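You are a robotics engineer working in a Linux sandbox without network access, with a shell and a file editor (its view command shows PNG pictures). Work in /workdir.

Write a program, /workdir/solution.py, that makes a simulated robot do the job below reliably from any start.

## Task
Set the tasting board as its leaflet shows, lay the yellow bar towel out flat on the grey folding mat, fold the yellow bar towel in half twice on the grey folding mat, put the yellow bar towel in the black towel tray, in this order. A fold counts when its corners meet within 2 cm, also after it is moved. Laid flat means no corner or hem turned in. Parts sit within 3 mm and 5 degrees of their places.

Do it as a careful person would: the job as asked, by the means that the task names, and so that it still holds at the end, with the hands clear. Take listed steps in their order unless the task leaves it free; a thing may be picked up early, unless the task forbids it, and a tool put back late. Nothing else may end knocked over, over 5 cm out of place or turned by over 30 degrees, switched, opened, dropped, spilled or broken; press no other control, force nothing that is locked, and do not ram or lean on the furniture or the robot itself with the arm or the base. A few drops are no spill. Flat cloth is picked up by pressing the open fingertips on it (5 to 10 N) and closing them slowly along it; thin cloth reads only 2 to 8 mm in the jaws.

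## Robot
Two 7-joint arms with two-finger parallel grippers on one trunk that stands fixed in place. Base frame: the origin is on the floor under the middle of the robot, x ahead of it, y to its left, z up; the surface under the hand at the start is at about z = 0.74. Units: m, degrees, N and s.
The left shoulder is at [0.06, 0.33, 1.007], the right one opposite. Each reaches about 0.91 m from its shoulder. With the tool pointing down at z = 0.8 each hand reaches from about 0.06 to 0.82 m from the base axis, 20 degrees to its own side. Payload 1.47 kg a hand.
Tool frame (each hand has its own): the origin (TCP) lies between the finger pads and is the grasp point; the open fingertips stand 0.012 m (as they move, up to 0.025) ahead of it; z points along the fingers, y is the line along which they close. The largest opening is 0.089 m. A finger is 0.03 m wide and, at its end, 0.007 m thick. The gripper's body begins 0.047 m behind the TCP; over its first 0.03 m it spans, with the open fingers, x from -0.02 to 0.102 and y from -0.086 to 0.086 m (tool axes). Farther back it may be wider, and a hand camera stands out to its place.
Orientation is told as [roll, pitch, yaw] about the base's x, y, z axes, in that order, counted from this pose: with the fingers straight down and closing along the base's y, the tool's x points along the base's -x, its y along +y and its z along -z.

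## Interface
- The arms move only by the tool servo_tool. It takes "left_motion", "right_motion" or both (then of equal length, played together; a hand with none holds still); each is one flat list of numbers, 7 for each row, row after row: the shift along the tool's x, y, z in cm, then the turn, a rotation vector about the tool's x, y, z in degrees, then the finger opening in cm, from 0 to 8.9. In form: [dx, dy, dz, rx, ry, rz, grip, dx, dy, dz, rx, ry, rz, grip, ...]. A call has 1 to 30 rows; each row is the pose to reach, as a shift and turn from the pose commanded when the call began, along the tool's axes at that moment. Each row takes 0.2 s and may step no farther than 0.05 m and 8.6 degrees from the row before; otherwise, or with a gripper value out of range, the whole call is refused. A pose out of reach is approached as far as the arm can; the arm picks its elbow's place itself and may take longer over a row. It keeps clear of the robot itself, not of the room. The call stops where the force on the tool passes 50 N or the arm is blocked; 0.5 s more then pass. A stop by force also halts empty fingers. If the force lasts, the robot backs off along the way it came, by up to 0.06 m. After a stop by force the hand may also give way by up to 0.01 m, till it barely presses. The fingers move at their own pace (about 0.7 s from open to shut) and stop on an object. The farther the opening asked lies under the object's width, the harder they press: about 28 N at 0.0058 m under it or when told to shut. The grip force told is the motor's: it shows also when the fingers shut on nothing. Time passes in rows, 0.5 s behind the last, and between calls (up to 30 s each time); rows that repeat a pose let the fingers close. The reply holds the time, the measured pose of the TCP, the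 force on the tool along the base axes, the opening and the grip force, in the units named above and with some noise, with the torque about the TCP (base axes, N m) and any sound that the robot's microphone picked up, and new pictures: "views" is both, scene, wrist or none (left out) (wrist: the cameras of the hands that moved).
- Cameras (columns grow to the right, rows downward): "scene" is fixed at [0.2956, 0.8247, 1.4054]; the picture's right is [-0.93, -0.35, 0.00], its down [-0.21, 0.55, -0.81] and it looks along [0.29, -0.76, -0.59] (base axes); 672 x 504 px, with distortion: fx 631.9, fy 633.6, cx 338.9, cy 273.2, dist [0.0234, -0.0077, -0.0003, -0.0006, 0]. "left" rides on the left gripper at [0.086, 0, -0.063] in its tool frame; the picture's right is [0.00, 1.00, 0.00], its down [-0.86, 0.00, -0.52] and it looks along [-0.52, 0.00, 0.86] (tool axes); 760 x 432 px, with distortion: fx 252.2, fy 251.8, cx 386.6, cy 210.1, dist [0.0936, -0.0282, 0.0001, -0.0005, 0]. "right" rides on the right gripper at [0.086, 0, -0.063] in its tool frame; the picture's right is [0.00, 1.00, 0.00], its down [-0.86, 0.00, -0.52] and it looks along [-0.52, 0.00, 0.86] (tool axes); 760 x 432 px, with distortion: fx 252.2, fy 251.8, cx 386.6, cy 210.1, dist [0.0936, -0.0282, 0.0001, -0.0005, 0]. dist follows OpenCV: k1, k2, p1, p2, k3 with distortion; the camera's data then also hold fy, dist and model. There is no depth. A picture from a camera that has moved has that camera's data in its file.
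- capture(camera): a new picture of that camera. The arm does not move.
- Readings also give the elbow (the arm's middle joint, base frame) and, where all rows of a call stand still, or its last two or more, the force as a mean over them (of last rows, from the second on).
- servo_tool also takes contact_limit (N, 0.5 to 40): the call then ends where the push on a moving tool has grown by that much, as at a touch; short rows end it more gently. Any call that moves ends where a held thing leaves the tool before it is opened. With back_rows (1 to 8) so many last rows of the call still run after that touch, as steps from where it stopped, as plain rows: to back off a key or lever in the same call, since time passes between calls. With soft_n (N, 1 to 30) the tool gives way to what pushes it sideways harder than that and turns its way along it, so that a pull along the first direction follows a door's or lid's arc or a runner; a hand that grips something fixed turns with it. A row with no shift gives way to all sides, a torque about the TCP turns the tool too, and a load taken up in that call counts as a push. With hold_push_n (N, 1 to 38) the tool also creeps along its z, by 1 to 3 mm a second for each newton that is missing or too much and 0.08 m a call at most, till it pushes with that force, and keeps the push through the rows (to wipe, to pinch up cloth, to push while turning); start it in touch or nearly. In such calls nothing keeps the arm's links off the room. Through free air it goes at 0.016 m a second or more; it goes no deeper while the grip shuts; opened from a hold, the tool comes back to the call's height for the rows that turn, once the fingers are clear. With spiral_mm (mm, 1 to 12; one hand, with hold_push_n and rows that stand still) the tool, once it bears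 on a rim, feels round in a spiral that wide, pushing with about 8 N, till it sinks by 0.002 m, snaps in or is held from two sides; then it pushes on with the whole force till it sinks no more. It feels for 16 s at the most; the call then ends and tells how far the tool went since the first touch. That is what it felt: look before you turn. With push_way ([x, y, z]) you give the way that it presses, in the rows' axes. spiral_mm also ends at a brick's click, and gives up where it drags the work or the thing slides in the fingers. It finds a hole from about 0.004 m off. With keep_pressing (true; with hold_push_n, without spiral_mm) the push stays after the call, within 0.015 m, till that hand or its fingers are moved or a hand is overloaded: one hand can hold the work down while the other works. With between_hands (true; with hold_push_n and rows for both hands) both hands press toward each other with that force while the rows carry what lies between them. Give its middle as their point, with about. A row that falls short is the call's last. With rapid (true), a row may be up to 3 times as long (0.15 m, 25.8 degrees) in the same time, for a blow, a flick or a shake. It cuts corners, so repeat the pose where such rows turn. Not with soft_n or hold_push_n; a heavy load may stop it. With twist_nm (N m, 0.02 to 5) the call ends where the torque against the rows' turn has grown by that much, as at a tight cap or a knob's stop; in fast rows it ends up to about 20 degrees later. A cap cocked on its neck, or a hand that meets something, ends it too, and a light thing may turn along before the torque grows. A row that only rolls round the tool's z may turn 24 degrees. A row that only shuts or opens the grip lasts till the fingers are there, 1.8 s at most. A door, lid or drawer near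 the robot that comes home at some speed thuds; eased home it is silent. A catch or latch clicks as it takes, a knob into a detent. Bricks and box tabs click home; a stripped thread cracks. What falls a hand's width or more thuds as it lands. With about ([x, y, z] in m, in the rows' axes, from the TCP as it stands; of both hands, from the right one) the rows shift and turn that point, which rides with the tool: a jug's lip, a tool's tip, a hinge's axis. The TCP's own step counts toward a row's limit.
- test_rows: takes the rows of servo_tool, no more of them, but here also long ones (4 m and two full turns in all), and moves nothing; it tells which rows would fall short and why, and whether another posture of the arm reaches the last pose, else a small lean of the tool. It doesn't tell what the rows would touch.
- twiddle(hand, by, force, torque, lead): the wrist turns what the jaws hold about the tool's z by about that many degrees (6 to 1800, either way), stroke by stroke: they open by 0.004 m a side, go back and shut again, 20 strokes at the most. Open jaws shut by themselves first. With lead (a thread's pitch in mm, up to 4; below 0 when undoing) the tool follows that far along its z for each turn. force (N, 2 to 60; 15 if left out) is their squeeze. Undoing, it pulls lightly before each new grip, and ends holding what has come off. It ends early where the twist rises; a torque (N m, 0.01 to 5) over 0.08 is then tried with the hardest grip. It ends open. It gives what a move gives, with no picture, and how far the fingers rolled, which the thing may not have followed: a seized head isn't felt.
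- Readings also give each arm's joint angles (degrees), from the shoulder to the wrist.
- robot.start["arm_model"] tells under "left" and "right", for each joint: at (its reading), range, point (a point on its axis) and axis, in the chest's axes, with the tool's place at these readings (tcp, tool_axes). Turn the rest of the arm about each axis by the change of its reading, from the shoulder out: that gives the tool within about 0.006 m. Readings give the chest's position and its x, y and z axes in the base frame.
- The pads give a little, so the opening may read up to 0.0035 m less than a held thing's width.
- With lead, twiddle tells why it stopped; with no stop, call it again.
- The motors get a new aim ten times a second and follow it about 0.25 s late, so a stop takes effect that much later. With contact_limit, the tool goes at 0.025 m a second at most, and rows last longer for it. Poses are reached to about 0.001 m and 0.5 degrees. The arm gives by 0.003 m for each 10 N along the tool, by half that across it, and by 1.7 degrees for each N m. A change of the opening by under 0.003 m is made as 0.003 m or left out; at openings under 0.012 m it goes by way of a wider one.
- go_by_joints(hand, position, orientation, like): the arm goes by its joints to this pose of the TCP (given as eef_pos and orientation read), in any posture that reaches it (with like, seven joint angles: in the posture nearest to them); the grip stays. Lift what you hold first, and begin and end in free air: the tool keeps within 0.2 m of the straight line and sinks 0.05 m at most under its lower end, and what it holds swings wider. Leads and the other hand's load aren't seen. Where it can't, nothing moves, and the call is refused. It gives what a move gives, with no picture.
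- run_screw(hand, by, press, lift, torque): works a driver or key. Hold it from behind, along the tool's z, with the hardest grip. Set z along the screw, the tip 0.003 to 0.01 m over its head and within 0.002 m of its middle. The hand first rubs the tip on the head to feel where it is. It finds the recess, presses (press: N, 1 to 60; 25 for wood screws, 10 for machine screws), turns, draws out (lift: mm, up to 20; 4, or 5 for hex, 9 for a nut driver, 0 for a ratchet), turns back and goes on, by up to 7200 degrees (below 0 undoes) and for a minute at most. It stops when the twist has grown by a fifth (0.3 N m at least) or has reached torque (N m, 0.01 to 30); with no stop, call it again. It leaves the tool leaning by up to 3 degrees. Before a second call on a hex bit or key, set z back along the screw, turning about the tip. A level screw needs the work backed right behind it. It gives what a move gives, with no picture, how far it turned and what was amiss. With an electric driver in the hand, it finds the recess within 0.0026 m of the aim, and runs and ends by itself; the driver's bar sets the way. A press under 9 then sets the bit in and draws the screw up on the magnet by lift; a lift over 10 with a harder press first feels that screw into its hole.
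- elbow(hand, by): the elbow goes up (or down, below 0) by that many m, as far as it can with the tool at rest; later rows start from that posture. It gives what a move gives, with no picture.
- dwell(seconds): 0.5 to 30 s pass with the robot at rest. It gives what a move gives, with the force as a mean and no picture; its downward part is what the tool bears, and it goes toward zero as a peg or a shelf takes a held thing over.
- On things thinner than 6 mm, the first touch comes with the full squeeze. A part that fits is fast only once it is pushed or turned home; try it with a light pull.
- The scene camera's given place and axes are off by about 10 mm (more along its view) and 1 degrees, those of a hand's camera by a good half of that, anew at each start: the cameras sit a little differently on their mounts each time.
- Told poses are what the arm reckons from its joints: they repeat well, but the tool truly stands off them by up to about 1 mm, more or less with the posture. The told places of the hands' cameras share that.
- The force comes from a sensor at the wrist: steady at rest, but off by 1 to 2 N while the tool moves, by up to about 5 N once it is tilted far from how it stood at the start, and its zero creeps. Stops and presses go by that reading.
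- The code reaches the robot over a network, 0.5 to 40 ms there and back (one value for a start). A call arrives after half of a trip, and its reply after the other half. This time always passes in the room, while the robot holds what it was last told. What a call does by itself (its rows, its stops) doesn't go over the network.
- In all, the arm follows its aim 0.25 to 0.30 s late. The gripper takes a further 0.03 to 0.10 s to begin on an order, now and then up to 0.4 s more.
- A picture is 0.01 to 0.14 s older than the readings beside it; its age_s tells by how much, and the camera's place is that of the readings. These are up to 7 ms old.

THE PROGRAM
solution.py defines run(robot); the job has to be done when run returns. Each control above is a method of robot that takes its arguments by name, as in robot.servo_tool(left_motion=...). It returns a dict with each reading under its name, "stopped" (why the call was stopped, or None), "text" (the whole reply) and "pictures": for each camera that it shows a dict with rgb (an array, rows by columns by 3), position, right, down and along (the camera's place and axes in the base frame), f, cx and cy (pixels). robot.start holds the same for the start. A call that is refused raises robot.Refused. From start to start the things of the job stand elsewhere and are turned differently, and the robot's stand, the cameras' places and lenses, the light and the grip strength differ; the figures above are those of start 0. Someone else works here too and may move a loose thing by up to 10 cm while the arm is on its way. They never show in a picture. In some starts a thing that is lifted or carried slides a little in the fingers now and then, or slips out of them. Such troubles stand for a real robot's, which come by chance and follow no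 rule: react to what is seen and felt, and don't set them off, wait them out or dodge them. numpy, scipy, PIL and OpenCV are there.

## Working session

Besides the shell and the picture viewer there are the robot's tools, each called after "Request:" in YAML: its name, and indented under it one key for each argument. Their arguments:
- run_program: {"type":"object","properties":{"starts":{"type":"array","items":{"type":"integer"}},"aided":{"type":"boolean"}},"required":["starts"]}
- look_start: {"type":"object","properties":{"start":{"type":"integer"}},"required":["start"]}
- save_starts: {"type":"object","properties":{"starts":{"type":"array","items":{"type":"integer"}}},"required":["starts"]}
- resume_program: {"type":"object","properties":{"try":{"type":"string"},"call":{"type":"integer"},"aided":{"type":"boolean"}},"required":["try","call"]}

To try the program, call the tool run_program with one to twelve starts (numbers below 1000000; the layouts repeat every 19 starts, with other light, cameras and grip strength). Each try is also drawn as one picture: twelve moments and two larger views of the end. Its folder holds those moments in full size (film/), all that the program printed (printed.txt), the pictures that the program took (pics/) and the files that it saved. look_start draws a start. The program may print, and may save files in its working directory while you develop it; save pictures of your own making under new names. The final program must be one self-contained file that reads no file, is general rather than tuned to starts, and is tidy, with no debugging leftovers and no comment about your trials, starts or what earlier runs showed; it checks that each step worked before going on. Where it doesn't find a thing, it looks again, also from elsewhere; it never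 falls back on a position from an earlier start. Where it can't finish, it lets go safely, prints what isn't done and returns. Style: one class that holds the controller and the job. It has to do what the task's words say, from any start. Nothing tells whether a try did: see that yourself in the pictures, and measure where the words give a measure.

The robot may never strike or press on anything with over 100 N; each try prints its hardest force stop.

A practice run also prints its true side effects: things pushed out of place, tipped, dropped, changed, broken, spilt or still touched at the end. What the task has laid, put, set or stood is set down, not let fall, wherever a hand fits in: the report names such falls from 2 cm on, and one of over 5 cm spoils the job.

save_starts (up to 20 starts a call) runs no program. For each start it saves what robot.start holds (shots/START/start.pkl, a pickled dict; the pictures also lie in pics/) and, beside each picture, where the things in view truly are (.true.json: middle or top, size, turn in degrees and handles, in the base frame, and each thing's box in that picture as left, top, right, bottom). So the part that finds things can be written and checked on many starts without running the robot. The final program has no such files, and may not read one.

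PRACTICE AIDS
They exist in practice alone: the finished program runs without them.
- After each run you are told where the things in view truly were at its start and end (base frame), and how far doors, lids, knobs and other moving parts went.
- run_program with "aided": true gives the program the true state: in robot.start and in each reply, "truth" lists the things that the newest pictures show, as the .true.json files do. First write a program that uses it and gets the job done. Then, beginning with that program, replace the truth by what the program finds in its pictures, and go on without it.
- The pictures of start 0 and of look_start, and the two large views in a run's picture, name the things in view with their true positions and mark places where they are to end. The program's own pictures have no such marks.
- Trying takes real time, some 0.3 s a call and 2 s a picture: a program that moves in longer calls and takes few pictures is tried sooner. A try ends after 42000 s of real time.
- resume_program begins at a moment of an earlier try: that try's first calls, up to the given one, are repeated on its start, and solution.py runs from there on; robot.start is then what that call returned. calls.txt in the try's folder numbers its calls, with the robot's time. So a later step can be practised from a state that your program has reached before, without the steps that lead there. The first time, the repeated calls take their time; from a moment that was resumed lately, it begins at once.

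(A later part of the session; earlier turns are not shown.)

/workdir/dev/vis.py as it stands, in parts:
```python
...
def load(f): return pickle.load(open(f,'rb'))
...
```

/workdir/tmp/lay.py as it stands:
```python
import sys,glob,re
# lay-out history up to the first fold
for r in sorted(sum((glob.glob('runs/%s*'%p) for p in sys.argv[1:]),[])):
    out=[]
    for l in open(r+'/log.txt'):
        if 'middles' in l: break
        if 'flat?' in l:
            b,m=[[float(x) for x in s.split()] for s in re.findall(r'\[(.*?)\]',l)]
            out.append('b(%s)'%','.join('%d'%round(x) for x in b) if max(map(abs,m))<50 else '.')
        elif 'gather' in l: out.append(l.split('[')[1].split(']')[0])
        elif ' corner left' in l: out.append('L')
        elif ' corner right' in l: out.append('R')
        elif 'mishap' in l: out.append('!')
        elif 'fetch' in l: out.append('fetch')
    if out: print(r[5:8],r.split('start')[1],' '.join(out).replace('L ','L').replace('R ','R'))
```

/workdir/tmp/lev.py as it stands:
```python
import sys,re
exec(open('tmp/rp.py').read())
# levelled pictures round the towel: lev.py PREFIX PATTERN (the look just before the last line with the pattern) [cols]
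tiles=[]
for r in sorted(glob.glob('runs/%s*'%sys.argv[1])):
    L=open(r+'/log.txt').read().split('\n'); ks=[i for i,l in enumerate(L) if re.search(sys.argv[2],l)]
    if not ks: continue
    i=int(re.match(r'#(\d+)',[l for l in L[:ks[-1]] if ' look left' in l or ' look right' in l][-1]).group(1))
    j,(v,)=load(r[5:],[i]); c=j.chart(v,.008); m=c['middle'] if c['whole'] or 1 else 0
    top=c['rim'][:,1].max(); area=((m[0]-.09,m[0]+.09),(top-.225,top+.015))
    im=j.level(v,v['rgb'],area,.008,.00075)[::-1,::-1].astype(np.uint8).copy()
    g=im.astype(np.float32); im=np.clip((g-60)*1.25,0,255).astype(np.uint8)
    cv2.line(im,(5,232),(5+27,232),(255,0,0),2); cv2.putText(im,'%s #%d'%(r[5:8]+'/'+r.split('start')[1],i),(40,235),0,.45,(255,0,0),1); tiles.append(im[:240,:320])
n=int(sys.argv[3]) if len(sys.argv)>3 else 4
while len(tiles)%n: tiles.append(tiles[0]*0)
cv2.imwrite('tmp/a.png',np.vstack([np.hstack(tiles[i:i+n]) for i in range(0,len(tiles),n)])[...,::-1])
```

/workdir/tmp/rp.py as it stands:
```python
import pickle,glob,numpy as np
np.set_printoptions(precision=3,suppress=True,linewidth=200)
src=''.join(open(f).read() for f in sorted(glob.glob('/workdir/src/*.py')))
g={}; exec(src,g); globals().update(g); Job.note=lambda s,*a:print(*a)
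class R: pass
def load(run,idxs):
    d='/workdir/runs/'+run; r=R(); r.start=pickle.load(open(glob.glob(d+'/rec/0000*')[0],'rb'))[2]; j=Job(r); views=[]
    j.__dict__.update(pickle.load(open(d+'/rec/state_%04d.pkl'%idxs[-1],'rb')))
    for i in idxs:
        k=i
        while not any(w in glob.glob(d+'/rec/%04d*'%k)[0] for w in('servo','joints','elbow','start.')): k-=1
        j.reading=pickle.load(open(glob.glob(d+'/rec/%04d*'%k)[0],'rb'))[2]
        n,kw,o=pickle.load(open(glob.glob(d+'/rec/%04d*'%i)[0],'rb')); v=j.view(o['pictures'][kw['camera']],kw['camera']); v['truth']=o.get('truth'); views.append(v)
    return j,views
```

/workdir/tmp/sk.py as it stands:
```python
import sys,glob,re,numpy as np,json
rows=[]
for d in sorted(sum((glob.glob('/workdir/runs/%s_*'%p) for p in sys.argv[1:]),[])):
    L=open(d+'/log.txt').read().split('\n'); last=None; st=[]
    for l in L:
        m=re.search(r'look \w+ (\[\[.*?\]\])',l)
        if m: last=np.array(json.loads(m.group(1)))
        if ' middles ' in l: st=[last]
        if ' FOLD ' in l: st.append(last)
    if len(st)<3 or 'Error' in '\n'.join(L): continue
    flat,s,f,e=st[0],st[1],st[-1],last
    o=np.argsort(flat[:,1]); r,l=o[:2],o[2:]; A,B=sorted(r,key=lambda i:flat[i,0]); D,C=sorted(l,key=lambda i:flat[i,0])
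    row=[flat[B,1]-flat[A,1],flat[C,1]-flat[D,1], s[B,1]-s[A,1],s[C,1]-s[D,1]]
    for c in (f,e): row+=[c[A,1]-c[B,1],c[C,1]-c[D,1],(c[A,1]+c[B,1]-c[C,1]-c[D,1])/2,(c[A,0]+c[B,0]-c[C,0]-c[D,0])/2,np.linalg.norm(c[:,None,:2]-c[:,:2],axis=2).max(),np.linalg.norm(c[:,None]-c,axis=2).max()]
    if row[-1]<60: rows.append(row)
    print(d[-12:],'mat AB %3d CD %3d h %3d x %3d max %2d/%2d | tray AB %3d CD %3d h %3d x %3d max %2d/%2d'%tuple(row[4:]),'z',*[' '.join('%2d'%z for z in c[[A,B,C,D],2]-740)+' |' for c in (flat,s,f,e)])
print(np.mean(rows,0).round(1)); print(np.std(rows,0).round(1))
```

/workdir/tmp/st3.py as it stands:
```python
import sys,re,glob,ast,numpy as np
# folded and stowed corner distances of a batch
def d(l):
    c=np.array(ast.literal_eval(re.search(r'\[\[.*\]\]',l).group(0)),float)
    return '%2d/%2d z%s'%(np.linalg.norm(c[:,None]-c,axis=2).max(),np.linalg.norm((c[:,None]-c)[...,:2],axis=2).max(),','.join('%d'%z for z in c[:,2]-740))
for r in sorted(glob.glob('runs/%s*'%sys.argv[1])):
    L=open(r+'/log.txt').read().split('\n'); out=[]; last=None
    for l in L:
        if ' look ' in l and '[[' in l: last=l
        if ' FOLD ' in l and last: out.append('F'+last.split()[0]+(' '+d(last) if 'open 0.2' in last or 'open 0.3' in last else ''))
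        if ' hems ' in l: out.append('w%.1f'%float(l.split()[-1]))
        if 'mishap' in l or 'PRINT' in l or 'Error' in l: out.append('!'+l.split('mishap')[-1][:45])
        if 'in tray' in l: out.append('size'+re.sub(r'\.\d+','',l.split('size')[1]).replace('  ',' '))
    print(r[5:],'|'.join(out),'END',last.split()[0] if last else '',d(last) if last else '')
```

Request:
run_program:
  starts: [468,474,475,476,477,478,479,480,481,486,489,490]
  aided: true

```text
start 468: the program ran to its end; ended at 663 s after 341 calls; force stops 0; side effects: none; picture: runs/154_start468/film.png
truly, at the start (base frame, m): tasting board middle [0.417, 0.298, 0.752], turned -92.0 degrees; orange tasting cup middle [0.38, 0.106, 0.766], turned 64.0 degrees; orange name sign middle [0.211, 0.338, 0.78], turned 77.0 degrees; green tasting cup middle [0.287, 0.378, 0.766], turned 44.0 degrees; green name sign middle [0.229, 0.112, 0.78], turned 90.0 degrees; purple tasting cup middle [0.227, 0.197, 0.766], turned 23.0 degrees; purple name sign middle [0.309, 0.3, 0.78], turned -16.0 degrees; cocoa shaker middle [0.291, 0.116, 0.769], turned -162.0 degrees; yellow bar towel middle [0.608, -0.061, 0.744], its own corners [[0.593, 0.13, 0.741], [0.637, -0.019, 0.743], [0.611, -0.149, 0.744], [0.579, 0.064, 0.742]], 44% lying open; grey folding mat top [0.37, -0.15, 0.74], turned 90.0 degrees; black towel tray inside top [0.62, 0.305, 0.744], turned 90.0 degrees; black towel tray middle [0.62, 0.305, 0.752], turned -90.0 degrees; leaflet middle [0.884, 0.25, 0.873], turned -90.0 degrees
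truly, at the end (base frame, m): tasting board middle [0.417, 0.298, 0.752], turned -92.0 degrees; orange tasting cup middle [0.401, 0.386, 0.778], turned -169.0 degrees; orange name sign middle [0.456, 0.385, 0.789], turned -92.0 degrees; green tasting cup middle [0.4, 0.321, 0.778], turned 118.0 degrees; green name sign middle [0.454, 0.319, 0.789], turned -92.0 degrees; purple tasting cup middle [0.397, 0.255, 0.778], turned -29.0 degrees; purple name sign middle [0.452, 0.253, 0.789], turned -92.0 degrees; cocoa shaker middle [0.441, 0.191, 0.781], turned 146.0 degrees; yellow bar towel middle [0.62, 0.302, 0.75], its own corners [[0.678, 0.402, 0.763], [0.671, 0.398, 0.763], [0.68, 0.399, 0.752], [0.686, 0.386, 0.745]], 26% lying open; grey folding mat top [0.37, -0.15, 0.74], turned 90.0 degrees; black towel tray inside top [0.62, 0.305, 0.744], turned 90.0 degrees; orange t-shirt middle [0.36, -0.555, 0.749], its own corners (two of the hem, then the upper outer ends) [[0.388, -0.539, 0.748], [0.466, -0.461, 0.755], [0.44, -0.779, 0.741], [0.461, -0.488, 0.748]], the middle of its top edge [0.484, -0.524, 0.742], 46% lying open

start 474: the program ran to its end; ended at 608 s after 322 calls; force stops 0; side effects: none; picture: runs/154_start474/film.png
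truly, at the start (base frame, m): tasting board middle [0.48, 0.327, 0.752], turned -89.0 degrees; orange tasting cup middle [0.321, 0.278, 0.766], turned 113.0 degrees; orange name sign middle [0.318, 0.172, 0.78], turned 100.0 degrees; green tasting cup middle [0.348, 0.492, 0.766], turned 31.0 degrees; green name sign middle [0.394, 0.157, 0.78], turned -171.0 degrees; purple tasting cup middle [0.337, 0.372, 0.766], turned 72.0 degrees; purple name sign middle [0.261, 0.387, 0.78], turned -74.0 degrees; cocoa shaker middle [0.266, 0.212, 0.769], turned -77.0 degrees; yellow bar towel middle [0.675, -0.029, 0.744], its own corners [[0.636, 0.16, 0.741], [0.7, 0.02, 0.743], [0.691, -0.111, 0.743], [0.63, 0.093, 0.742]], 43% lying open; grey folding mat top [0.42, -0.1, 0.74], turned 90.0 degrees; black towel tray inside top [0.67, 0.355, 0.744], turned 90.0 degrees; black towel tray middle [0.67, 0.355, 0.752], turned -90.0 degrees
truly, at the end (base frame, m): tasting board middle [0.48, 0.327, 0.752], turned -89.0 degrees; orange tasting cup middle [0.46, 0.414, 0.778], turned -145.0 degrees; orange name sign middle [0.514, 0.415, 0.789], turned -89.0 degrees; green tasting cup middle [0.461, 0.349, 0.778], turned 92.0 degrees; green name sign middle [0.516, 0.35, 0.789], turned -88.0 degrees; purple tasting cup middle [0.462, 0.283, 0.778], turned -27.0 degrees; purple name sign middle [0.517, 0.284, 0.789], turned -89.0 degrees; cocoa shaker middle [0.51, 0.222, 0.781], turned -135.0 degrees; yellow bar towel middle [0.423, -0.102, 0.747], its own corners [[0.487, -0.005, 0.75], [0.483, -0.009, 0.751], [0.485, -0.01, 0.742], [0.482, -0.009, 0.741]], 26% lying open; grey folding mat top [0.42, -0.1, 0.74], turned 90.0 degrees; black towel tray inside top [0.67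, 0.355, 0.744], turned 90.0 degrees; orange t-shirt middle [0.41, -0.505, 0.749], its own corners (two of the hem, then the upper outer ends) [[0.438, -0.489, 0.748], [0.516, -0.411, 0.755], [0.49, -0.729, 0.741], [0.511, -0.438, 0.748]], the middle of its top edge [0.534, -0.474, 0.742], 46% lying open
Not done: put the towel in the tray (row 1 steps farther than a row can; nothing moved).

start 475: the program ran to its end; ended at 651 s after 349 calls; force stops 0; side effects: none; picture: runs/154_start475/film.png
truly, at the start (base frame, m): tasting board middle [0.52, 0.165, 0.752], turned -94.0 degrees; orange tasting cup middle [0.397, 0.114, 0.766], turned 87.0 degrees; orange name sign middle [0.336, 0.132, 0.78], turned -95.0 degrees; green tasting cup middle [0.402, 0.278, 0.766], turned 32.0 degrees; green name sign middle [0.297, 0.345, 0.78], turned 101.0 degrees; purple tasting cup middle [0.405, 0.195, 0.766], turned 90.0 degrees; purple name sign middle [0.54, 0.342, 0.78], turned 102.0 degrees; cocoa shaker middle [0.329, 0.018, 0.769], turned 163.0 degrees; yellow bar towel middle [0.714, -0.174, 0.745], its own corners [[0.669, 0.013, 0.741], [0.736, -0.127, 0.743], [0.731, -0.258, 0.744], [0.666, -0.054, 0.742]], 44% lying open; grey folding mat top [0.47, -0.25, 0.74], turned 90.0 degrees; black towel tray inside top [0.72, 0.205, 0.744], turned 90.0 degrees; black towel tray middle [0.72, 0.205, 0.752], turned -90.0 degrees
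truly, at the end (base frame, m): tasting board middle [0.52, 0.165, 0.752], turned -94.0 degrees; orange tasting cup middle [0.508, 0.255, 0.778], turned 41.0 degrees; orange name sign middle [0.563, 0.25, 0.789], turned -94.0 degrees; green tasting cup middle [0.504, 0.188, 0.778], turned -48.0 degrees; green name sign middle [0.558, 0.184, 0.789], turned 86.0 degrees; purple tasting cup middle [0.499, 0.123, 0.778], turned 15.0 degrees; purple name sign middle [0.553, 0.119, 0.789], turned 86.0 degrees; cocoa shaker middle [0.539, 0.057, 0.781], turned 119.0 degrees; yellow bar towel middle [0.723, 0.204, 0.749], its own corners [[0.785, 0.304, 0.752], [0.783, 0.302, 0.751], [0.783, 0.3, 0.746], [0.785, 0.298, 0.745]], 26% lying open; grey folding mat top [0.47, -0.25, 0.74], turned 90.0 degrees; black towel tray inside top [0.72, 0.205, 0.744], turned 90.0 degrees; orange t-shirt middle [0.46, -0.655, 0.749], its own corners (two of the hem, then the upper outer ends) [[0.488, -0.639, 0.748], [0.566, -0.561, 0.755], [0.54, -0.879, 0.741], [0.561, -0.588, 0.748]], the middle of its top edge [0.584, -0.624, 0.742], 46% lying open

start 476: the program ran to its end; ended at 721 s after 375 calls; force stops 0; side effects: none; picture: runs/154_start476/film.png
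truly, at the start (base frame, m): tasting board middle [0.486, 0.126, 0.752], turned -95.0 degrees; orange tasting cup middle [0.372, 0.125, 0.766], turned 72.0 degrees; orange name sign middle [0.267, 0.203, 0.78], turned -82.0 degrees; green tasting cup middle [0.36, 0.414, 0.766], turned -180.0 degrees; green name sign middle [0.285, 0.272, 0.78], turned -74.0 degrees; purple tasting cup middle [0.36, 0.227, 0.766], turned 176.0 degrees; purple name sign middle [0.366, 0.337, 0.78], turned 46.0 degrees; cocoa shaker middle [0.277, 0.091, 0.769], turned 9.0 degrees; yellow bar towel middle [0.683, -0.099, 0.744], its own corners [[0.646, 0.089, 0.741], [0.708, -0.055, 0.743], [0.695, -0.186, 0.744], [0.64, 0.023, 0.742]], 44% lying open; grey folding mat top [0.42, -0.2, 0.74], turned 90.0 degrees; black towel tray inside top [0.67, 0.255, 0.744], turned 90.0 degrees; black towel tray middle [0.67, 0.255, 0.752], turned -90.0 degrees
truly, at the end (base frame, m): tasting board middle [0.484, 0.148, 0.752], turned -95.0 degrees; orange tasting cup middle [0.473, 0.237, 0.778], turned 7.0 degrees; orange name sign middle [0.528, 0.233, 0.789], turned -95.0 degrees; green tasting cup middle [0.468, 0.171, 0.778], turned 66.0 degrees; green name sign middle [0.522, 0.167, 0.789], turned -95.0 degrees; purple tasting cup middle [0.463, 0.106, 0.778], turned 102.0 degrees; purple name sign middle [0.517, 0.102, 0.789], turned -95.0 degrees; cocoa shaker middle [0.504, 0.041, 0.781], turned -35.0 degrees; yellow bar towel middle [0.669, 0.248, 0.749], its own corners [[0.732, 0.351, 0.747], [0.732, 0.341, 0.747], [0.735, 0.344, 0.745], [0.736, 0.334, 0.745]], 26% lying open; grey folding mat top [0.42, -0.2, 0.74], turned 90.0 degrees; black towel tray inside top [0.67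, 0.255, 0.744], turned 90.0 degrees; orange t-shirt middle [0.41, -0.605, 0.749], its own corners (two of the hem, then the upper outer ends) [[0.438, -0.589, 0.748], [0.516, -0.511, 0.755], [0.49, -0.829, 0.741], [0.511, -0.538, 0.748]], the middle of its top edge [0.534, -0.574, 0.742], 46% lying open

start 477: the program ran to its end; ended at 604 s after 319 calls; force stops 0; side effects: none; picture: runs/154_start477/film.png
truly, at the start (base frame, m): tasting board middle [0.488, 0.146, 0.752], turned -96.0 degrees; orange tasting cup middle [0.368, 0.069, 0.766], turned -131.0 degrees; orange name sign middle [0.263, 0.222, 0.78], turned -123.0 degrees; green tasting cup middle [0.342, 0.333, 0.766], turned 78.0 degrees; green name sign middle [0.269, 0.316, 0.78], turned -75.0 degrees; purple tasting cup middle [0.342, 0.199, 0.766], turned -59.0 degrees; purple name sign middle [0.36, 0.393, 0.78], turned 179.0 degrees; cocoa shaker middle [0.28, 0.079, 0.769], turned 144.0 degrees; yellow bar towel middle [0.654, -0.14, 0.744], its own corners [[0.624, 0.05, 0.741], [0.678, -0.093, 0.743], [0.664, -0.226, 0.744], [0.616, -0.016, 0.742]], 44% lying open; grey folding mat top [0.42, -0.2, 0.74], turned 90.0 degrees; black towel tray inside top [0.67, 0.255, 0.744], turned 90.0 degrees; black towel tray middle [0.67, 0.255, 0.752], turned -90.0 degrees
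truly, at the end (base frame, m): tasting board middle [0.489, 0.146, 0.752], turned -96.0 degrees; orange tasting cup middle [0.48, 0.236, 0.778], turned 172.0 degrees; orange name sign middle [0.534, 0.23, 0.789], turned 84.0 degrees; green tasting cup middle [0.473, 0.171, 0.778], turned -19.0 degrees; green name sign middle [0.527, 0.164, 0.789], turned -97.0 degrees; purple tasting cup middle [0.466, 0.105, 0.778], turned -138.0 degrees; purple name sign middle [0.52, 0.098, 0.789], turned 84.0 degrees; cocoa shaker middle [0.505, 0.038, 0.781], turned 98.0 degrees; yellow bar towel middle [0.676, 0.253, 0.75], its own corners [[0.73, 0.356, 0.755], [0.732, 0.352, 0.747], [0.735, 0.349, 0.748], [0.734, 0.347, 0.745]], 25% lying open; grey folding mat top [0.42, -0.2, 0.74], turned 90.0 degrees; black towel tray inside top [0.67, 0.255, 0.744], turned 90.0 degrees; orange t-shirt middle [0.41, -0.605, 0.749], its own corners (two of the hem, then the upper outer ends) [[0.438, -0.59, 0.748], [0.516, -0.511, 0.755], [0.49, -0.83, 0.741], [0.511, -0.538, 0.748]], the middle of its top edge [0.534, -0.575, 0.742], 46% lying open

start 478: the program ran to its end; ended at 604 s after 324 calls; force stops 0; side effects: none; picture: runs/154_start478/film.png
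truly, at the start (base frame, m): tasting board middle [0.471, 0.235, 0.752], turned -89.0 degrees; orange tasting cup middle [0.348, 0.096, 0.766], turned -114.0 degrees; orange name sign middle [0.29, 0.218, 0.78], turned -66.0 degrees; green tasting cup middle [0.356, 0.356, 0.766], turned -153.0 degrees; green name sign middle [0.263, 0.101, 0.78], turned -82.0 degrees; purple tasting cup middle [0.363, 0.274, 0.766], turned 71.0 degrees; purple name sign middle [0.356, 0.208, 0.78], turned -173.0 degrees; cocoa shaker middle [0.347, 0.162, 0.769], turned -97.0 degrees; yellow bar towel middle [0.669, -0.118, 0.744], its own corners [[0.645, 0.073, 0.741], [0.698, -0.072, 0.743], [0.678, -0.203, 0.743], [0.635, 0.007, 0.742]], 43% lying open; grey folding mat top [0.42, -0.2, 0.74], turned 90.0 degrees; black towel tray inside top [0.67, 0.255, 0.744], turned 90.0 degrees; black towel tray middle [0.67, 0.255, 0.752], turned -90.0 degrees
truly, at the end (base frame, m): tasting board middle [0.471, 0.235, 0.752], turned -89.0 degrees; orange tasting cup middle [0.45, 0.323, 0.778], turned -163.0 degrees; orange name sign middle [0.505, 0.324, 0.789], turned -88.0 degrees; green tasting cup middle [0.451, 0.257, 0.778], turned 68.0 degrees; green name sign middle [0.506, 0.258, 0.789], turned -88.0 degrees; purple tasting cup middle [0.453, 0.191, 0.778], turned -8.0 degrees; purple name sign middle [0.508, 0.192, 0.789], turned 92.0 degrees; cocoa shaker middle [0.501, 0.13, 0.781], turned -156.0 degrees; yellow bar towel middle [0.672, 0.252, 0.75], its own corners [[0.733, 0.348, 0.747], [0.736, 0.342, 0.746], [0.732, 0.351, 0.746], [0.729, 0.351, 0.745]], 26% lying open; grey folding mat top [0.42, -0.2, 0.74], turned 90.0 degrees; black towel tray inside top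 [0.67, 0.255, 0.744], turned 90.0 degrees; orange t-shirt middle [0.41, -0.605, 0.749], its own corners (two of the hem, then the upper outer ends) [[0.438, -0.59, 0.748], [0.516, -0.511, 0.755], [0.49, -0.83, 0.741], [0.511, -0.538, 0.748]], the middle of its top edge [0.534, -0.575, 0.742], 46% lying open

start 479: the program ran to its end; ended at 675 s after 344 calls; force stops 0; side effects: none; picture: runs/154_start479/film.png
truly, at the start (base frame, m): tasting board middle [0.545, 0.254, 0.752], turned -91.0 degrees; orange tasting cup middle [0.428, 0.137, 0.766], turned 104.0 degrees; orange name sign middle [0.338, 0.277, 0.78], turned -70.0 degrees; green tasting cup middle [0.415, 0.376, 0.766], turned -69.0 degrees; green name sign middle [0.43, 0.064, 0.78], turned -18.0 degrees; purple tasting cup middle [0.448, 0.215, 0.766], turned 86.0 degrees; purple name sign middle [0.389, 0.292, 0.78], turned 67.0 degrees; cocoa shaker middle [0.351, 0.099, 0.769], turned -8.0 degrees; yellow bar towel middle [0.739, -0.107, 0.744], its own corners [[0.697, 0.081, 0.741], [0.76, -0.061, 0.743], [0.753, -0.193, 0.744], [0.694, 0.014, 0.742]], 44% lying open; grey folding mat top [0.47, -0.2, 0.74], turned 90.0 degrees; black towel tray inside top [0.72, 0.255, 0.744], turned 90.0 degrees
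truly, at the end (base frame, m): tasting board middle [0.545, 0.254, 0.752], turned -91.0 degrees; orange tasting cup middle [0.528, 0.343, 0.778], turned -106.0 degrees; orange name sign middle [0.583, 0.342, 0.789], turned 89.0 degrees; green tasting cup middle [0.527, 0.276, 0.778], turned -169.0 degrees; green name sign middle [0.581, 0.276, 0.789], turned -91.0 degrees; purple tasting cup middle [0.526, 0.21, 0.778], turned 15.0 degrees; purple name sign middle [0.581, 0.209, 0.789], turned -90.0 degrees; cocoa shaker middle [0.572, 0.147, 0.781], turned -58.0 degrees; yellow bar towel middle [0.725, 0.251, 0.75], its own corners [[0.785, 0.351, 0.749], [0.779, 0.353, 0.75], [0.782, 0.348, 0.745], [0.784, 0.344, 0.745]], 26% lying open; grey folding mat top [0.47, -0.2, 0.74], turned 90.0 degrees; black towel tray inside top [0.72, 0.255, 0.744], turned 90.0 degrees; orange t-shirt middle [0.46, -0.605, 0.749], its own corners (two of the hem, then the upper outer ends) [[0.488, -0.59, 0.748], [0.566, -0.511, 0.755], [0.54, -0.83, 0.741], [0.561, -0.538, 0.748]], the middle of its top edge [0.584, -0.575, 0.742], 46% lying open

start 480: the program ran to its end; ended at 656 s after 341 calls; force stops 1, the hardest at 50 N; side effects: none; picture: runs/154_start480/film.png
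truly, at the start (base frame, m): tasting board middle [0.421, 0.145, 0.752], turned -84.0 degrees; orange tasting cup middle [0.258, 0.206, 0.766], turned 91.0 degrees; orange name sign middle [0.282, 0.427, 0.78], turned -8.0 degrees; green tasting cup middle [0.235, 0.364, 0.766], turned -144.0 degrees; green name sign middle [0.314, 0.289, 0.78], turned 112.0 degrees; purple tasting cup middle [0.261, 0.136, 0.766], turned 3.0 degrees; purple name sign middle [0.318, 0.133, 0.78], turned -104.0 degrees; cocoa shaker middle [0.342, 0.428, 0.769], turned -96.0 degrees; yellow bar towel middle [0.634, -0.072, 0.744], its own corners [[0.592, 0.116, 0.741], [0.657, -0.024, 0.743], [0.652, -0.154, 0.743], [0.588, 0.049, 0.742]], 44% lying open; grey folding mat top [0.37, -0.15, 0.74], turned 90.0 degrees; black towel tray inside top [0.62, 0.305, 0.744], turned 90.0 degrees; black towel tray middle [0.62, 0.305, 0.752], turned -90.0 degrees
truly, at the end (base frame, m): tasting board middle [0.41, 0.179, 0.752], turned -83.0 degrees; orange tasting cup middle [0.382, 0.264, 0.778], turned 58.0 degrees; orange name sign middle [0.436, 0.27, 0.789], turned -83.0 degrees; green tasting cup middle [0.39, 0.198, 0.778], turned 124.0 degrees; green name sign middle [0.444, 0.205, 0.789], turned 97.0 degrees; purple tasting cup middle [0.398, 0.133, 0.778], turned -39.0 degrees; purple name sign middle [0.452, 0.14, 0.789], turned -83.0 degrees; cocoa shaker middle [0.451, 0.078, 0.781], turned 162.0 degrees; yellow bar towel middle [0.625, 0.298, 0.749], its own corners [[0.685, 0.394, 0.749], [0.688, 0.389, 0.748], [0.685, 0.399, 0.747], [0.685, 0.397, 0.745]], 26% lying open; grey folding mat top [0.37, -0.15, 0.74], turned 90.0 degrees; black towel tray inside top [0.62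, 0.305, 0.744], turned 90.0 degrees; orange t-shirt middle [0.36, -0.555, 0.749], its own corners (two of the hem, then the upper outer ends) [[0.388, -0.54, 0.748], [0.465, -0.461, 0.755], [0.44, -0.78, 0.741], [0.461, -0.488, 0.748]], the middle of its top edge [0.484, -0.525, 0.742], 46% lying open

start 481: the program ran to its end; ended at 673 s after 347 calls; force stops 0; side effects: none; picture: runs/154_start481/film.png
truly, at the start (base frame, m): tasting board middle [0.515, 0.138, 0.752], turned -86.0 degrees; orange tasting cup middle [0.405, 0.16, 0.766], turned 90.0 degrees; orange name sign middle [0.317, 0.201, 0.78], turned 88.0 degrees; green tasting cup middle [0.399, 0.271, 0.766], turned 36.0 degrees; green name sign middle [0.315, 0.119, 0.78], turned -28.0 degrees; purple tasting cup middle [0.337, 0.366, 0.766], turned 32.0 degrees; purple name sign middle [0.382, 0.072, 0.78], turned 135.0 degrees; cocoa shaker middle [0.328, 0.055, 0.769], turned 174.0 degrees; yellow bar towel middle [0.711, -0.095, 0.744], its own corners [[0.67, 0.093, 0.741], [0.736, -0.049, 0.743], [0.727, -0.177, 0.743], [0.666, 0.026, 0.742]], 44% lying open; grey folding mat top [0.47, -0.2, 0.74], turned 90.0 degrees; black towel tray inside top [0.72, 0.255, 0.744], turned 90.0 degrees; black towel tray middle [0.72, 0.255, 0.752], turned -90.0 degrees
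truly, at the end (base frame, m): tasting board middle [0.515, 0.138, 0.752], turned -86.0 degrees; orange tasting cup middle [0.491, 0.226, 0.778], turned 34.0 degrees; orange name sign middle [0.545, 0.229, 0.789], turned 94.0 degrees; green tasting cup middle [0.496, 0.16, 0.778], turned -40.0 degrees; green name sign middle [0.55, 0.163, 0.789], turned -86.0 degrees; purple tasting cup middle [0.5, 0.093, 0.778], turned -64.0 degrees; purple name sign middle [0.555, 0.098, 0.789], turned 94.0 degrees; cocoa shaker middle [0.55, 0.035, 0.781], turned 137.0 degrees; yellow bar towel middle [0.718, 0.252, 0.751], its own corners [[0.788, 0.348, 0.761], [0.784, 0.329, 0.75], [0.786, 0.343, 0.747], [0.782, 0.342, 0.745]], 26% lying open; grey folding mat top [0.47, -0.2, 0.74], turned 90.0 degrees; black towel tray inside top [0.72, 0.255, 0.744], turned 90.0 degrees; orange t-shirt middle [0.46, -0.605, 0.749], its own corners (two of the hem, then the upper outer ends) [[0.488, -0.589, 0.748], [0.566, -0.511, 0.755], [0.54, -0.829, 0.741], [0.561, -0.538, 0.748]], the middle of its top edge [0.584, -0.574, 0.742], 46% lying open

start 486: the program ran to its end; ended at 597 s after 331 calls; force stops 0; side effects: none; picture: runs/154_start486/film.png
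truly, at the start (base frame, m): tasting board middle [0.471, 0.188, 0.752], turned 88.0 degrees; orange tasting cup middle [0.364, 0.15, 0.766], turned 101.0 degrees; orange name sign middle [0.449, 0.388, 0.78], turned -35.0 degrees; green tasting cup middle [0.309, 0.344, 0.766], turned -4.0 degrees; green name sign middle [0.372, 0.064, 0.78], turned 63.0 degrees; purple tasting cup middle [0.343, 0.27, 0.766], turned 88.0 degrees; purple name sign middle [0.296, 0.179, 0.78], turned 118.0 degrees; cocoa shaker middle [0.313, 0.058, 0.769], turned -15.0 degrees; yellow bar towel middle [0.706, -0.099, 0.744], its own corners [[0.659, 0.087, 0.741], [0.73, -0.049, 0.743], [0.726, -0.18, 0.743], [0.657, 0.02, 0.742]], 44% lying open; grey folding mat top [0.42, -0.2, 0.74], turned 90.0 degrees; black towel tray inside top [0.67, 0.255, 0.744], turned 90.0 degrees; black towel tray middle [0.67, 0.255, 0.752], turned -90.0 degrees
truly, at the end (base frame, m): tasting board middle [0.471, 0.188, 0.752], turned 88.0 degrees; orange tasting cup middle [0.487, 0.099, 0.778], turned 38.0 degrees; orange name sign middle [0.431, 0.101, 0.789], turned -92.0 degrees; green tasting cup middle [0.489, 0.165, 0.778], turned -77.0 degrees; purple tasting cup middle [0.492, 0.23, 0.778], turned 5.0 degrees; purple name sign middle [0.436, 0.233, 0.789], turned 87.0 degrees; cocoa shaker middle [0.448, 0.295, 0.781], turned -59.0 degrees; yellow bar towel middle [0.426, -0.205, 0.747], its own corners [[0.486, -0.103, 0.749], [0.488, -0.114, 0.751], [0.484, -0.112, 0.742], [0.483, -0.112, 0.741]], 25% lying open; grey folding mat top [0.42, -0.2, 0.74], turned 90.0 degrees; black towel tray inside top [0.67, 0.255, 0.744], turned 90.0 degrees; orange t-shirt middle [0.41, -0.605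, 0.749], its own corners (two of the hem, then the upper outer ends) [[0.438, -0.589, 0.748], [0.516, -0.511, 0.755], [0.49, -0.829, 0.741], [0.511, -0.538, 0.748]], the middle of its top edge [0.534, -0.574, 0.742], 46% lying open
Not done: put the towel in the tray (row 1 steps farther than a row can; nothing moved).

start 489: the program ran to its end; ended at 650 s after 350 calls; force stops 0; side effects: none; picture: runs/154_start489/film.png
truly, at the start (base frame, m): tasting board middle [0.489, 0.162, 0.752], turned -85.0 degrees; orange tasting cup middle [0.283, 0.397, 0.766], turned -84.0 degrees; orange name sign middle [0.321, 0.263, 0.78], turned 1.0 degrees; green tasting cup middle [0.29, 0.081, 0.766], turned 174.0 degrees; green name sign middle [0.362, 0.133, 0.78], turned 158.0 degrees; purple tasting cup middle [0.359, 0.21, 0.766], turned 85.0 degrees; purple name sign middle [0.273, 0.32, 0.78], turned -104.0 degrees; cocoa shaker middle [0.353, 0.076, 0.769], turned -56.0 degrees; yellow bar towel middle [0.676, -0.089, 0.744], its own corners [[0.638, 0.101, 0.741], [0.703, -0.044, 0.743], [0.692, -0.173, 0.743], [0.632, 0.033, 0.742]], 44% lying open; grey folding mat top [0.42, -0.2, 0.74], turned 90.0 degrees; black towel tray inside top [0.67, 0.255, 0.744], turned 90.0 degrees; black towel tray middle [0.67, 0.255, 0.752], turned -90.0 degrees
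truly, at the end (base frame, m): tasting board middle [0.489, 0.164, 0.752], turned -84.0 degrees; orange tasting cup middle [0.462, 0.249, 0.778], turned 177.0 degrees; orange name sign middle [0.516, 0.255, 0.789], turned -84.0 degrees; green tasting cup middle [0.469, 0.183, 0.778], turned 141.0 degrees; green name sign middle [0.523, 0.19, 0.789], turned 96.0 degrees; purple tasting cup middle [0.475, 0.119, 0.778], turned 20.0 degrees; purple name sign middle [0.53, 0.124, 0.789], turned 96.0 degrees; cocoa shaker middle [0.528, 0.061, 0.781], turned -100.0 degrees; yellow bar towel middle [0.427, -0.214, 0.747], its own corners [[0.487, -0.123, 0.754], [0.487, -0.126, 0.748], [0.478, -0.12, 0.747], [0.476, -0.129, 0.741]], 25% lying open; grey folding mat top [0.42, -0.2, 0.74], turned 90.0 degrees; black towel tray inside top [0.67, 0.255, 0.744], turned 90.0 degrees; orange t-shirt middle [0.41, -0.605, 0.749], its own corners (two of the hem, then the upper outer ends) [[0.438, -0.59, 0.748], [0.516, -0.511, 0.755], [0.49, -0.83, 0.741], [0.511, -0.538, 0.748]], the middle of its top edge [0.534, -0.575, 0.742], 46% lying open; short post middle [0.525, 0.725, 0.779], turned 90.0 degrees
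Not done: put the towel in the tray (row 1 steps farther than a row can; nothing moved).

start 490: the program ran to its end; ended at 671 s after 359 calls; force stops 0; side effects: none; picture: runs/154_start490/film.png
truly, at the start (base frame, m): tasting board middle [0.427, 0.114, 0.752], turned 83.0 degrees; orange tasting cup middle [0.428, 0.308, 0.766], turned -7.0 degrees; orange name sign middle [0.234, 0.349, 0.78], turned -15.0 degrees; green tasting cup middle [0.41, 0.382, 0.766], turned -86.0 degrees; green name sign middle [0.223, 0.194, 0.78], turned -130.0 degrees; purple tasting cup middle [0.265, 0.286, 0.766], turned 77.0 degrees; purple name sign middle [0.267, 0.117, 0.78], turned 54.0 degrees; cocoa shaker middle [0.35, 0.406, 0.769], turned -18.0 degrees; yellow bar towel middle [0.656, -0.049, 0.744], its own corners [[0.609, 0.137, 0.741], [0.68, 0.001, 0.743], [0.676, -0.13, 0.743], [0.607, 0.07, 0.742]], 44% lying open; grey folding mat top [0.37, -0.15, 0.74], turned 90.0 degrees; black towel tray inside top [0.62, 0.305, 0.744], turned 90.0 degrees; black towel tray middle [0.62, 0.305, 0.752], turned -90.0 degrees; leaflet middle [0.884, 0.25, 0.873], turned -90.0 degrees
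truly, at the end (base frame, m): tasting board middle [0.437, 0.158, 0.752], turned 79.0 degrees; orange tasting cup middle [0.437, 0.068, 0.778], turned -69.0 degrees; orange name sign middle [0.385, 0.078, 0.789], turned -101.0 degrees; green tasting cup middle [0.45, 0.133, 0.778], turned 162.0 degrees; green name sign middle [0.397, 0.143, 0.789], turned 79.0 degrees; purple tasting cup middle [0.463, 0.197, 0.778], turned -14.0 degrees; purple name sign middle [0.409, 0.208, 0.789], turned 79.0 degrees; cocoa shaker middle [0.43, 0.266, 0.781], turned -128.0 degrees; yellow bar towel middle [0.62, 0.298, 0.75], its own corners [[0.683, 0.401, 0.754], [0.684, 0.388, 0.754], [0.682, 0.398, 0.746], [0.679, 0.388, 0.745]], 26% lying open; grey folding mat top [0.37, -0.15, 0.74], turned 90.0 degrees; black towel tray inside top [0.62, 0.305, 0.744], turned 90.0 degrees; orange t-shirt middle [0.36, -0.555, 0.749], its own corners (two of the hem, then the upper outer ends) [[0.388, -0.539, 0.748], [0.466, -0.461, 0.755], [0.44, -0.779, 0.741], [0.461, -0.488, 0.748]], the middle of its top edge [0.484, -0.524, 0.742], 46% lying open
```

```bash
cd /workdir; python tmp/st3.py 154 | cut -c1-260; python tmp/lay.py 154; for r in runs/154*; do echo -n "${r: -3}:"; grep -E ' nip |towed' $r/log.txt | awk '{printf " %s", $NF}'; echo -n ';  '; done; echo; grep -B4 -A3 '50 N\|!!' runs/154_start480/log.txt | cut -c1-220 | head -40; python tmp/lev.py 154 'in tray' 4
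```

```text
154_start468 F#279|F#309 16/11 z12,13,8,1|size [143 216] 287|w4.7|size [143 211] 290 END #340 26/19 z23,23,12,5
154_start474 F#278|F#308  9/ 7 z8,8,3,2|size [143 217] 284|!PRINT Not done: put the towel in the tray (ro END #313  9/ 7 z8,8,3,2
154_start475 F#285|F#314  9/ 3 z10,9,4,1|size [143 215] 287|w6.1|size [143 212] 285 END #348  9/ 6 z12,11,6,5
154_start476 F#314|F#343 15/ 9 z16,5,3,1|size [142. 208.] 272|w4.8|size [146. 214.] 289 END #374 17/17 z7,7,5,5
154_start477 F#259|F#288  7/ 5 z8,5,4,1|size [141 217] 283|w6.3|size [145 211] 279 END #318 14/ 9 z15,7,8,5
154_start478 F#264|F#293 11/ 8 z10,6,6,1|size [144 217 ] 286|w6.0|size [144. 212.] 282 END #323 11/11 z7,6,6,5
154_start479 F#280|F#310  9/ 2 z10,8,6,1|size [144 216] 288|w4.8|size [145 211] 284 END #342 11/10 z9,10,5,5
154_start480 F#280|F#310 20/19 z10,7,15,1|size [143 221] 291|w6.4|size [147 213] 289 END #340 10/10 z9,8,7,5
154_start481 F#283|F#313 19/14 z20,7,11,1|size [143 214] 283|w6.7|size [144 213] 286 END #345 22/19 z21,10,7,5
154_start486 F#286|F#315 11/ 7 z11,11,7,1|size [143 214] 281|!PRINT Not done: put the towel in the tray (ro END #321 11/ 7 z11,11,7,1
154_start489 F#304|F#334 14/ 6 z15,3,2,1|size [141 218] 283|!PRINT Not done: put the towel in the tray (ro END #340 14/ 6 z15,3,2,1
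154_start490 F#298|F#328  9/ 9 z14,11,7,5|size [145 217 ] 284|w4.8|size [144. 216.] 283 END #358 16/13 z14,14,6,5
154 468 . L2.0 R2.5 . R2.0 L2.5 b(23,0,5,4) b(8,1,4,3) b(2,1,3,4)
154 474 . . L2.1 R3.1 . R2.1 L2.9 b(10,3,5,4) b(3,1,1,3)
154 475 . . L2.4 R2.7 . R2.4 L2.4 b(3,1,5,3) b(3,1,2,2)
154 476 . . L2.3 R2.3 . R2.3 L2.9 b(7,3,5,0) b(3,3,-1,2)
154 477 . L2.1 R2.3 . R2.1 L2.3 b(2,2,8,2) b(3,1,-1,3)
154 478 . L2.0 R2.4 . R2.0 L2.8 b(3,1,6,3) b(3,0,0,3)
154 479 . . L2.4 R2.8 . R2.0 L3.2 b(5,-1,6,3) b(7,1,0,2) b(1,2,-1,3)
154 480 . L2.4 R2.4 . R2.4 L2.8 b(23,0,8,6) b(6,0,3,4)
154 481 . . L1.9 R2.4 . R1.9 L2.4 b(11,1,4,3) b(6,1,1,3) b(3,0,1,3)
154 486 . . L2.0 R3.2 . R2.4 L2.8 b(20,1,4,3) b(5,1,3,2)
154 489 . . L2.3 R2.3 . R2.0 L2.3 b(11,1,6,3) b(2,3,-1,3)
154 490 . L2.4 R3.2 . R2.4 L2.4 b(6,2,3,5) b(4,2,3,5)
468: 4.7 4.7;  474: 7.5;  475: 6.1 5.1;  476: 4.8 4.8;  477: 6.3 6.1;  478: 6.0 6.0;  479: 4.8 4.8;  480: 6.9 6.4;  481: 6.7 6.5;  486: 7.6;  489: 7.5;  490: 4.8 4.8;  
```

View /workdir/tmp/a.png

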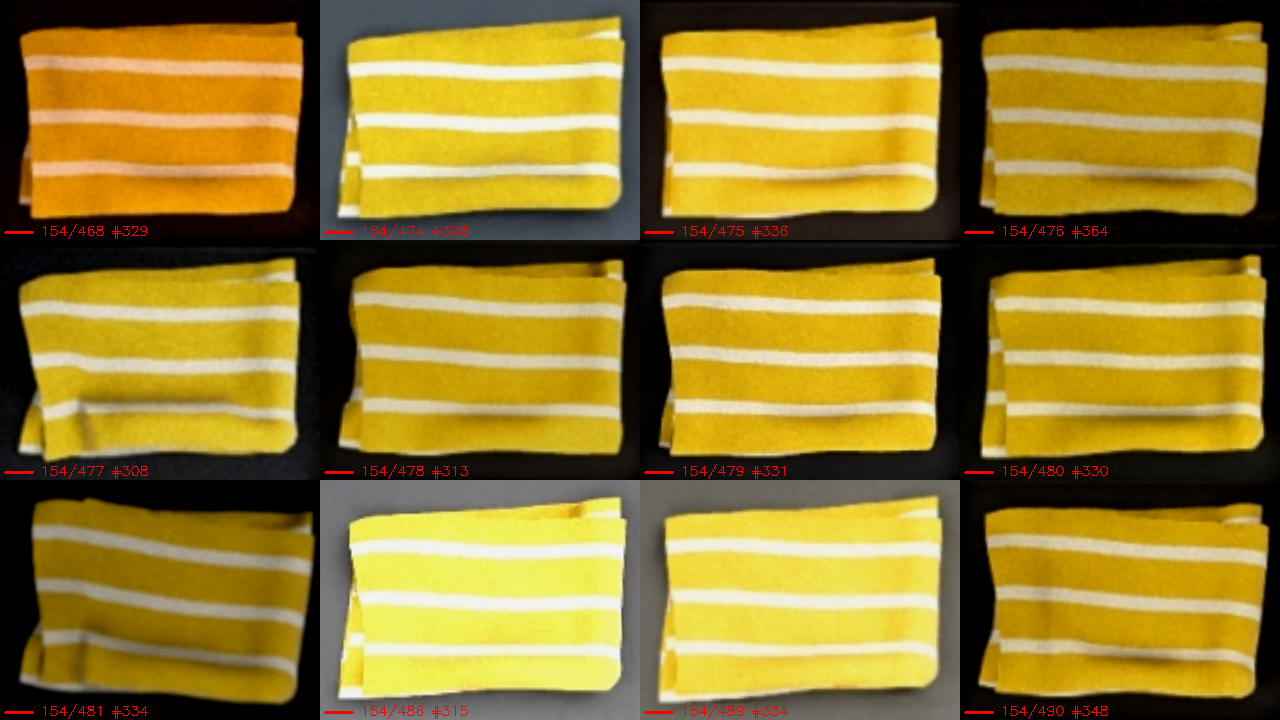

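```bash
cd /workdir && python tmp/sk.py 154 | cut -c1-200; python tmp/sk.py 148 | cut -c1-200; python - <<'E'
import pickle,glob
for f in sorted(glob.glob('runs/154_start480/rec/0*servo*')):
    n,kw,o=pickle.load(open(f,'rb'))
    if o['stopped'] and 'as much as was asked' not in o['stopped']: print(f,o['time_s'],o['stopped'],o['left_eef_pos'],o['left_orientation'],o['left_width'],o['left_force'],[k for k in kw])
E
```

```text
154_start468 mat AB   6 CD   1 h  -1 x  -6 max 11/16 | tray AB   4 CD  13 h   7 x  -8 max 19/26 z  1  8  2  6 |  3  9 13  1 | 12 13  8  1 | 23 23 12  5 |
154_start474 mat AB   2 CD   0 h   3 x  -5 max  7/ 9 | tray AB   2 CD   0 h   3 x  -5 max  7/ 9 z  1  9  2  1 |  3 11  9  7 |  8  8  3  2 |  8  8  3  2 |
154_start475 mat AB   2 CD  -2 h   1 x  -2 max  3/ 9 | tray AB   2 CD   2 h   4 x   0 max  6/ 9 z  1  8  2  1 |  4  9 14 11 | 10  9  4  1 | 12 11  6  5 |
154_start476 mat AB   6 CD   4 h  -1 x  -4 max  9/15 | tray AB  10 CD  10 h   7 x  -3 max 17/17 z  3 11  2  6 | 14 16 21  6 | 16  5  3  1 |  7  7  5  5 |
154_start477 mat AB   0 CD  -1 h  -2 x   1 max  5/ 7 | tray AB   4 CD   2 h   6 x  -3 max  9/14 z  1 10  3 10 |  3 12 12  1 |  8  5  4  1 | 15  7  8  5 |
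154_start478 mat AB   1 CD  -1 h  -7 x   0 max  8/11 | tray AB   6 CD   0 h  -6 x   4 max 11/11 z  1  9  2  1 |  3 11 16 10 | 10  6  6  1 |  7  6  6  5 |
154_start479 mat AB   0 CD  -2 h   0 x   0 max  2/ 9 | tray AB  -2 CD   4 h   6 x  -1 max 10/11 z  1 11  3  6 |  3 12 12  1 | 10  8  6  1 |  9 10  5  5 |
154_start480 mat AB   3 CD  -1 h -15 x   8 max 19/20 | tray AB   5 CD   2 h  -6 x   1 max 10/10 z  1 11  3  7 |  2 13 17  2 | 10  7 15  1 |  9  8  7  5 |
154_start481 mat AB  11 CD  -2 h  -7 x  -2 max 14/19 | tray AB  19 CD   1 h  -4 x   2 max 19/22 z  1  8  2  6 |  3 10 11  1 | 20  7 11  1 | 21 10  7  5 |
154_start486 mat AB   7 CD  -2 h   0 x  -3 max  7/11 | tray AB   7 CD  -2 h   0 x  -3 max  7/11 z  1  9  3  9 |  3 10 13  1 | 11 11  7  1 | 11 11  7  1 |
154_start489 mat AB   0 CD   1 h   3 x  -2 max  6/14 | tray AB   0 CD   1 h   3 x  -2 max  6/14 z  1 10  1  1 |  2 12  7  6 | 15  3  2  1 | 15  3  2  1 |
154_start490 mat AB   7 CD   2 h  -4 x   0 max  9/ 9 | tray AB  13 CD  10 h   1 x   3 max 13/16 z  1 10  3  1 |  3  8 10  7 | 14 11  7  5 | 14 14  6  5 |
[-1.8 -3.2  6.4 -0.6  3.8 -0.2 -2.6 -1.2  8.7 12.9  5.8  3.6  1.9 -1.3
 11.5 14.5]
[5.6 3.6 2.8 2.1 3.4 1.8 5.  3.6 4.5 4.2 5.6 4.6 4.7 3.5 4.7 5.1]
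148_start451 mat AB   4 CD  -2 h  -3 x  -6 max 12/17 | tray AB   3 CD   4 h   5 x  -7 max 12/13 z  1  9  3  9 |  3 11 13  1 | 18  6  7  1 |  8  6  5  5 |
148_start457 mat AB   2 CD   1 h   7 x  -3 max  9/17 | tray AB   7 CD   3 h  11 x   0 max 16/16 z  1 12  2  5 |  4 13 13  3 | 16  1  3  1 |  7  5  8  5 |
148_start460 mat AB -21 CD  -6 h  10 x  -2 max 26/26 | tray AB -78 CD  48 h 372 x -19 max 494/494 z  8  3 14  2 |  8 12 17  1 | 17  4  8  1 |  1  1  1 10 |
148_start461 mat AB   1 CD   0 h -11 x   1 max 12/16 | tray AB  11 CD   0 h  -6 x   0 max 12/13 z  4  9  2  8 |  1 11 13  1 | 13  7 10  1 | 16 10  7  5 |
148_start462 mat AB   4 CD   2 h  -1 x   6 max  9/15 | tray AB   9 CD   3 h   4 x   6 max 13/18 z  1  9  1  9 |  3 11 20  8 | 20 18 18  7 | 19 12 14  5 |
148_start463 mat AB   3 CD   0 h   5 x  -5 max  9/12 | tray AB  -5 CD   6 h   1 x  -8 max 14/19 z  1 10  4  1 |  4 12 19 12 |  9  8  3  1 | 19 19  7  6 |
148_start464 mat AB   6 CD   4 h   1 x  -4 max  6/10 | tray AB  11 CD   4 h   7 x   4 max 15/15 z  2  9  2  6 |  4 11 12  1 |  9  8  5  1 |  8 11  6  5 |
148_start465 mat AB   4 CD   0 h  -3 x   0 max  5/11 | tray AB   6 CD   2 h   1 x   6 max 10/19 z  1 11  2  9 |  3 13 13  1 | 12  8  7  1 | 21 12  6  5 |
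148_start466 mat AB   1 CD   8 h -17 x   3 max 22/22 | tray AB 198 CD -256 h  28 x -381 max 470/470 z  1  7 12  9 |  6 10 17  8 | 15 10 13  8 |  1 16  1 24 |
148_start469 mat AB   6 CD  -1 h   0 x  -1 max  8/13 | tray AB  12 CD   2 h   6 x   5 max 13/16 z  1 11  3  9 |  6 13 13  1 | 14  7  6  1 | 14 11  6  5 |
148_start473 mat AB   3 CD  -1 h  -2 x   2 max  4/11 | tray AB -55 CD   3 h -29 x   1 max 58/58 z  1  9  2 10 |  4 11 12  1 | 12  8  4  1 | 12 17  6  5 |
[-2.1 -2.3  7.6 -0.2  3.7  0.3 -0.7 -1.1  8.5 13.9 -0.1  3.   0.1  1.
 18.6 21.2]
[ 4.2  2.3  2.2  1.3  1.6  1.7  5.2  3.7  2.7  2.6 20.   1.6 11.3  5.3
 14.2 13.5]
runs/154_start480/rec/0261_servo_tool.pkl 459.3 stopped in row 4 (right hand): the force on the tool passed its limit at 50 N (the readings are from after the stop); the commanded pose is now the measured one [0.2995, 0.451, 1.05] [0.2, 0.1, -160.4] 0.0 [-0.3, -0.5, -0.6] ['right_motion', 'contact_limit']
```

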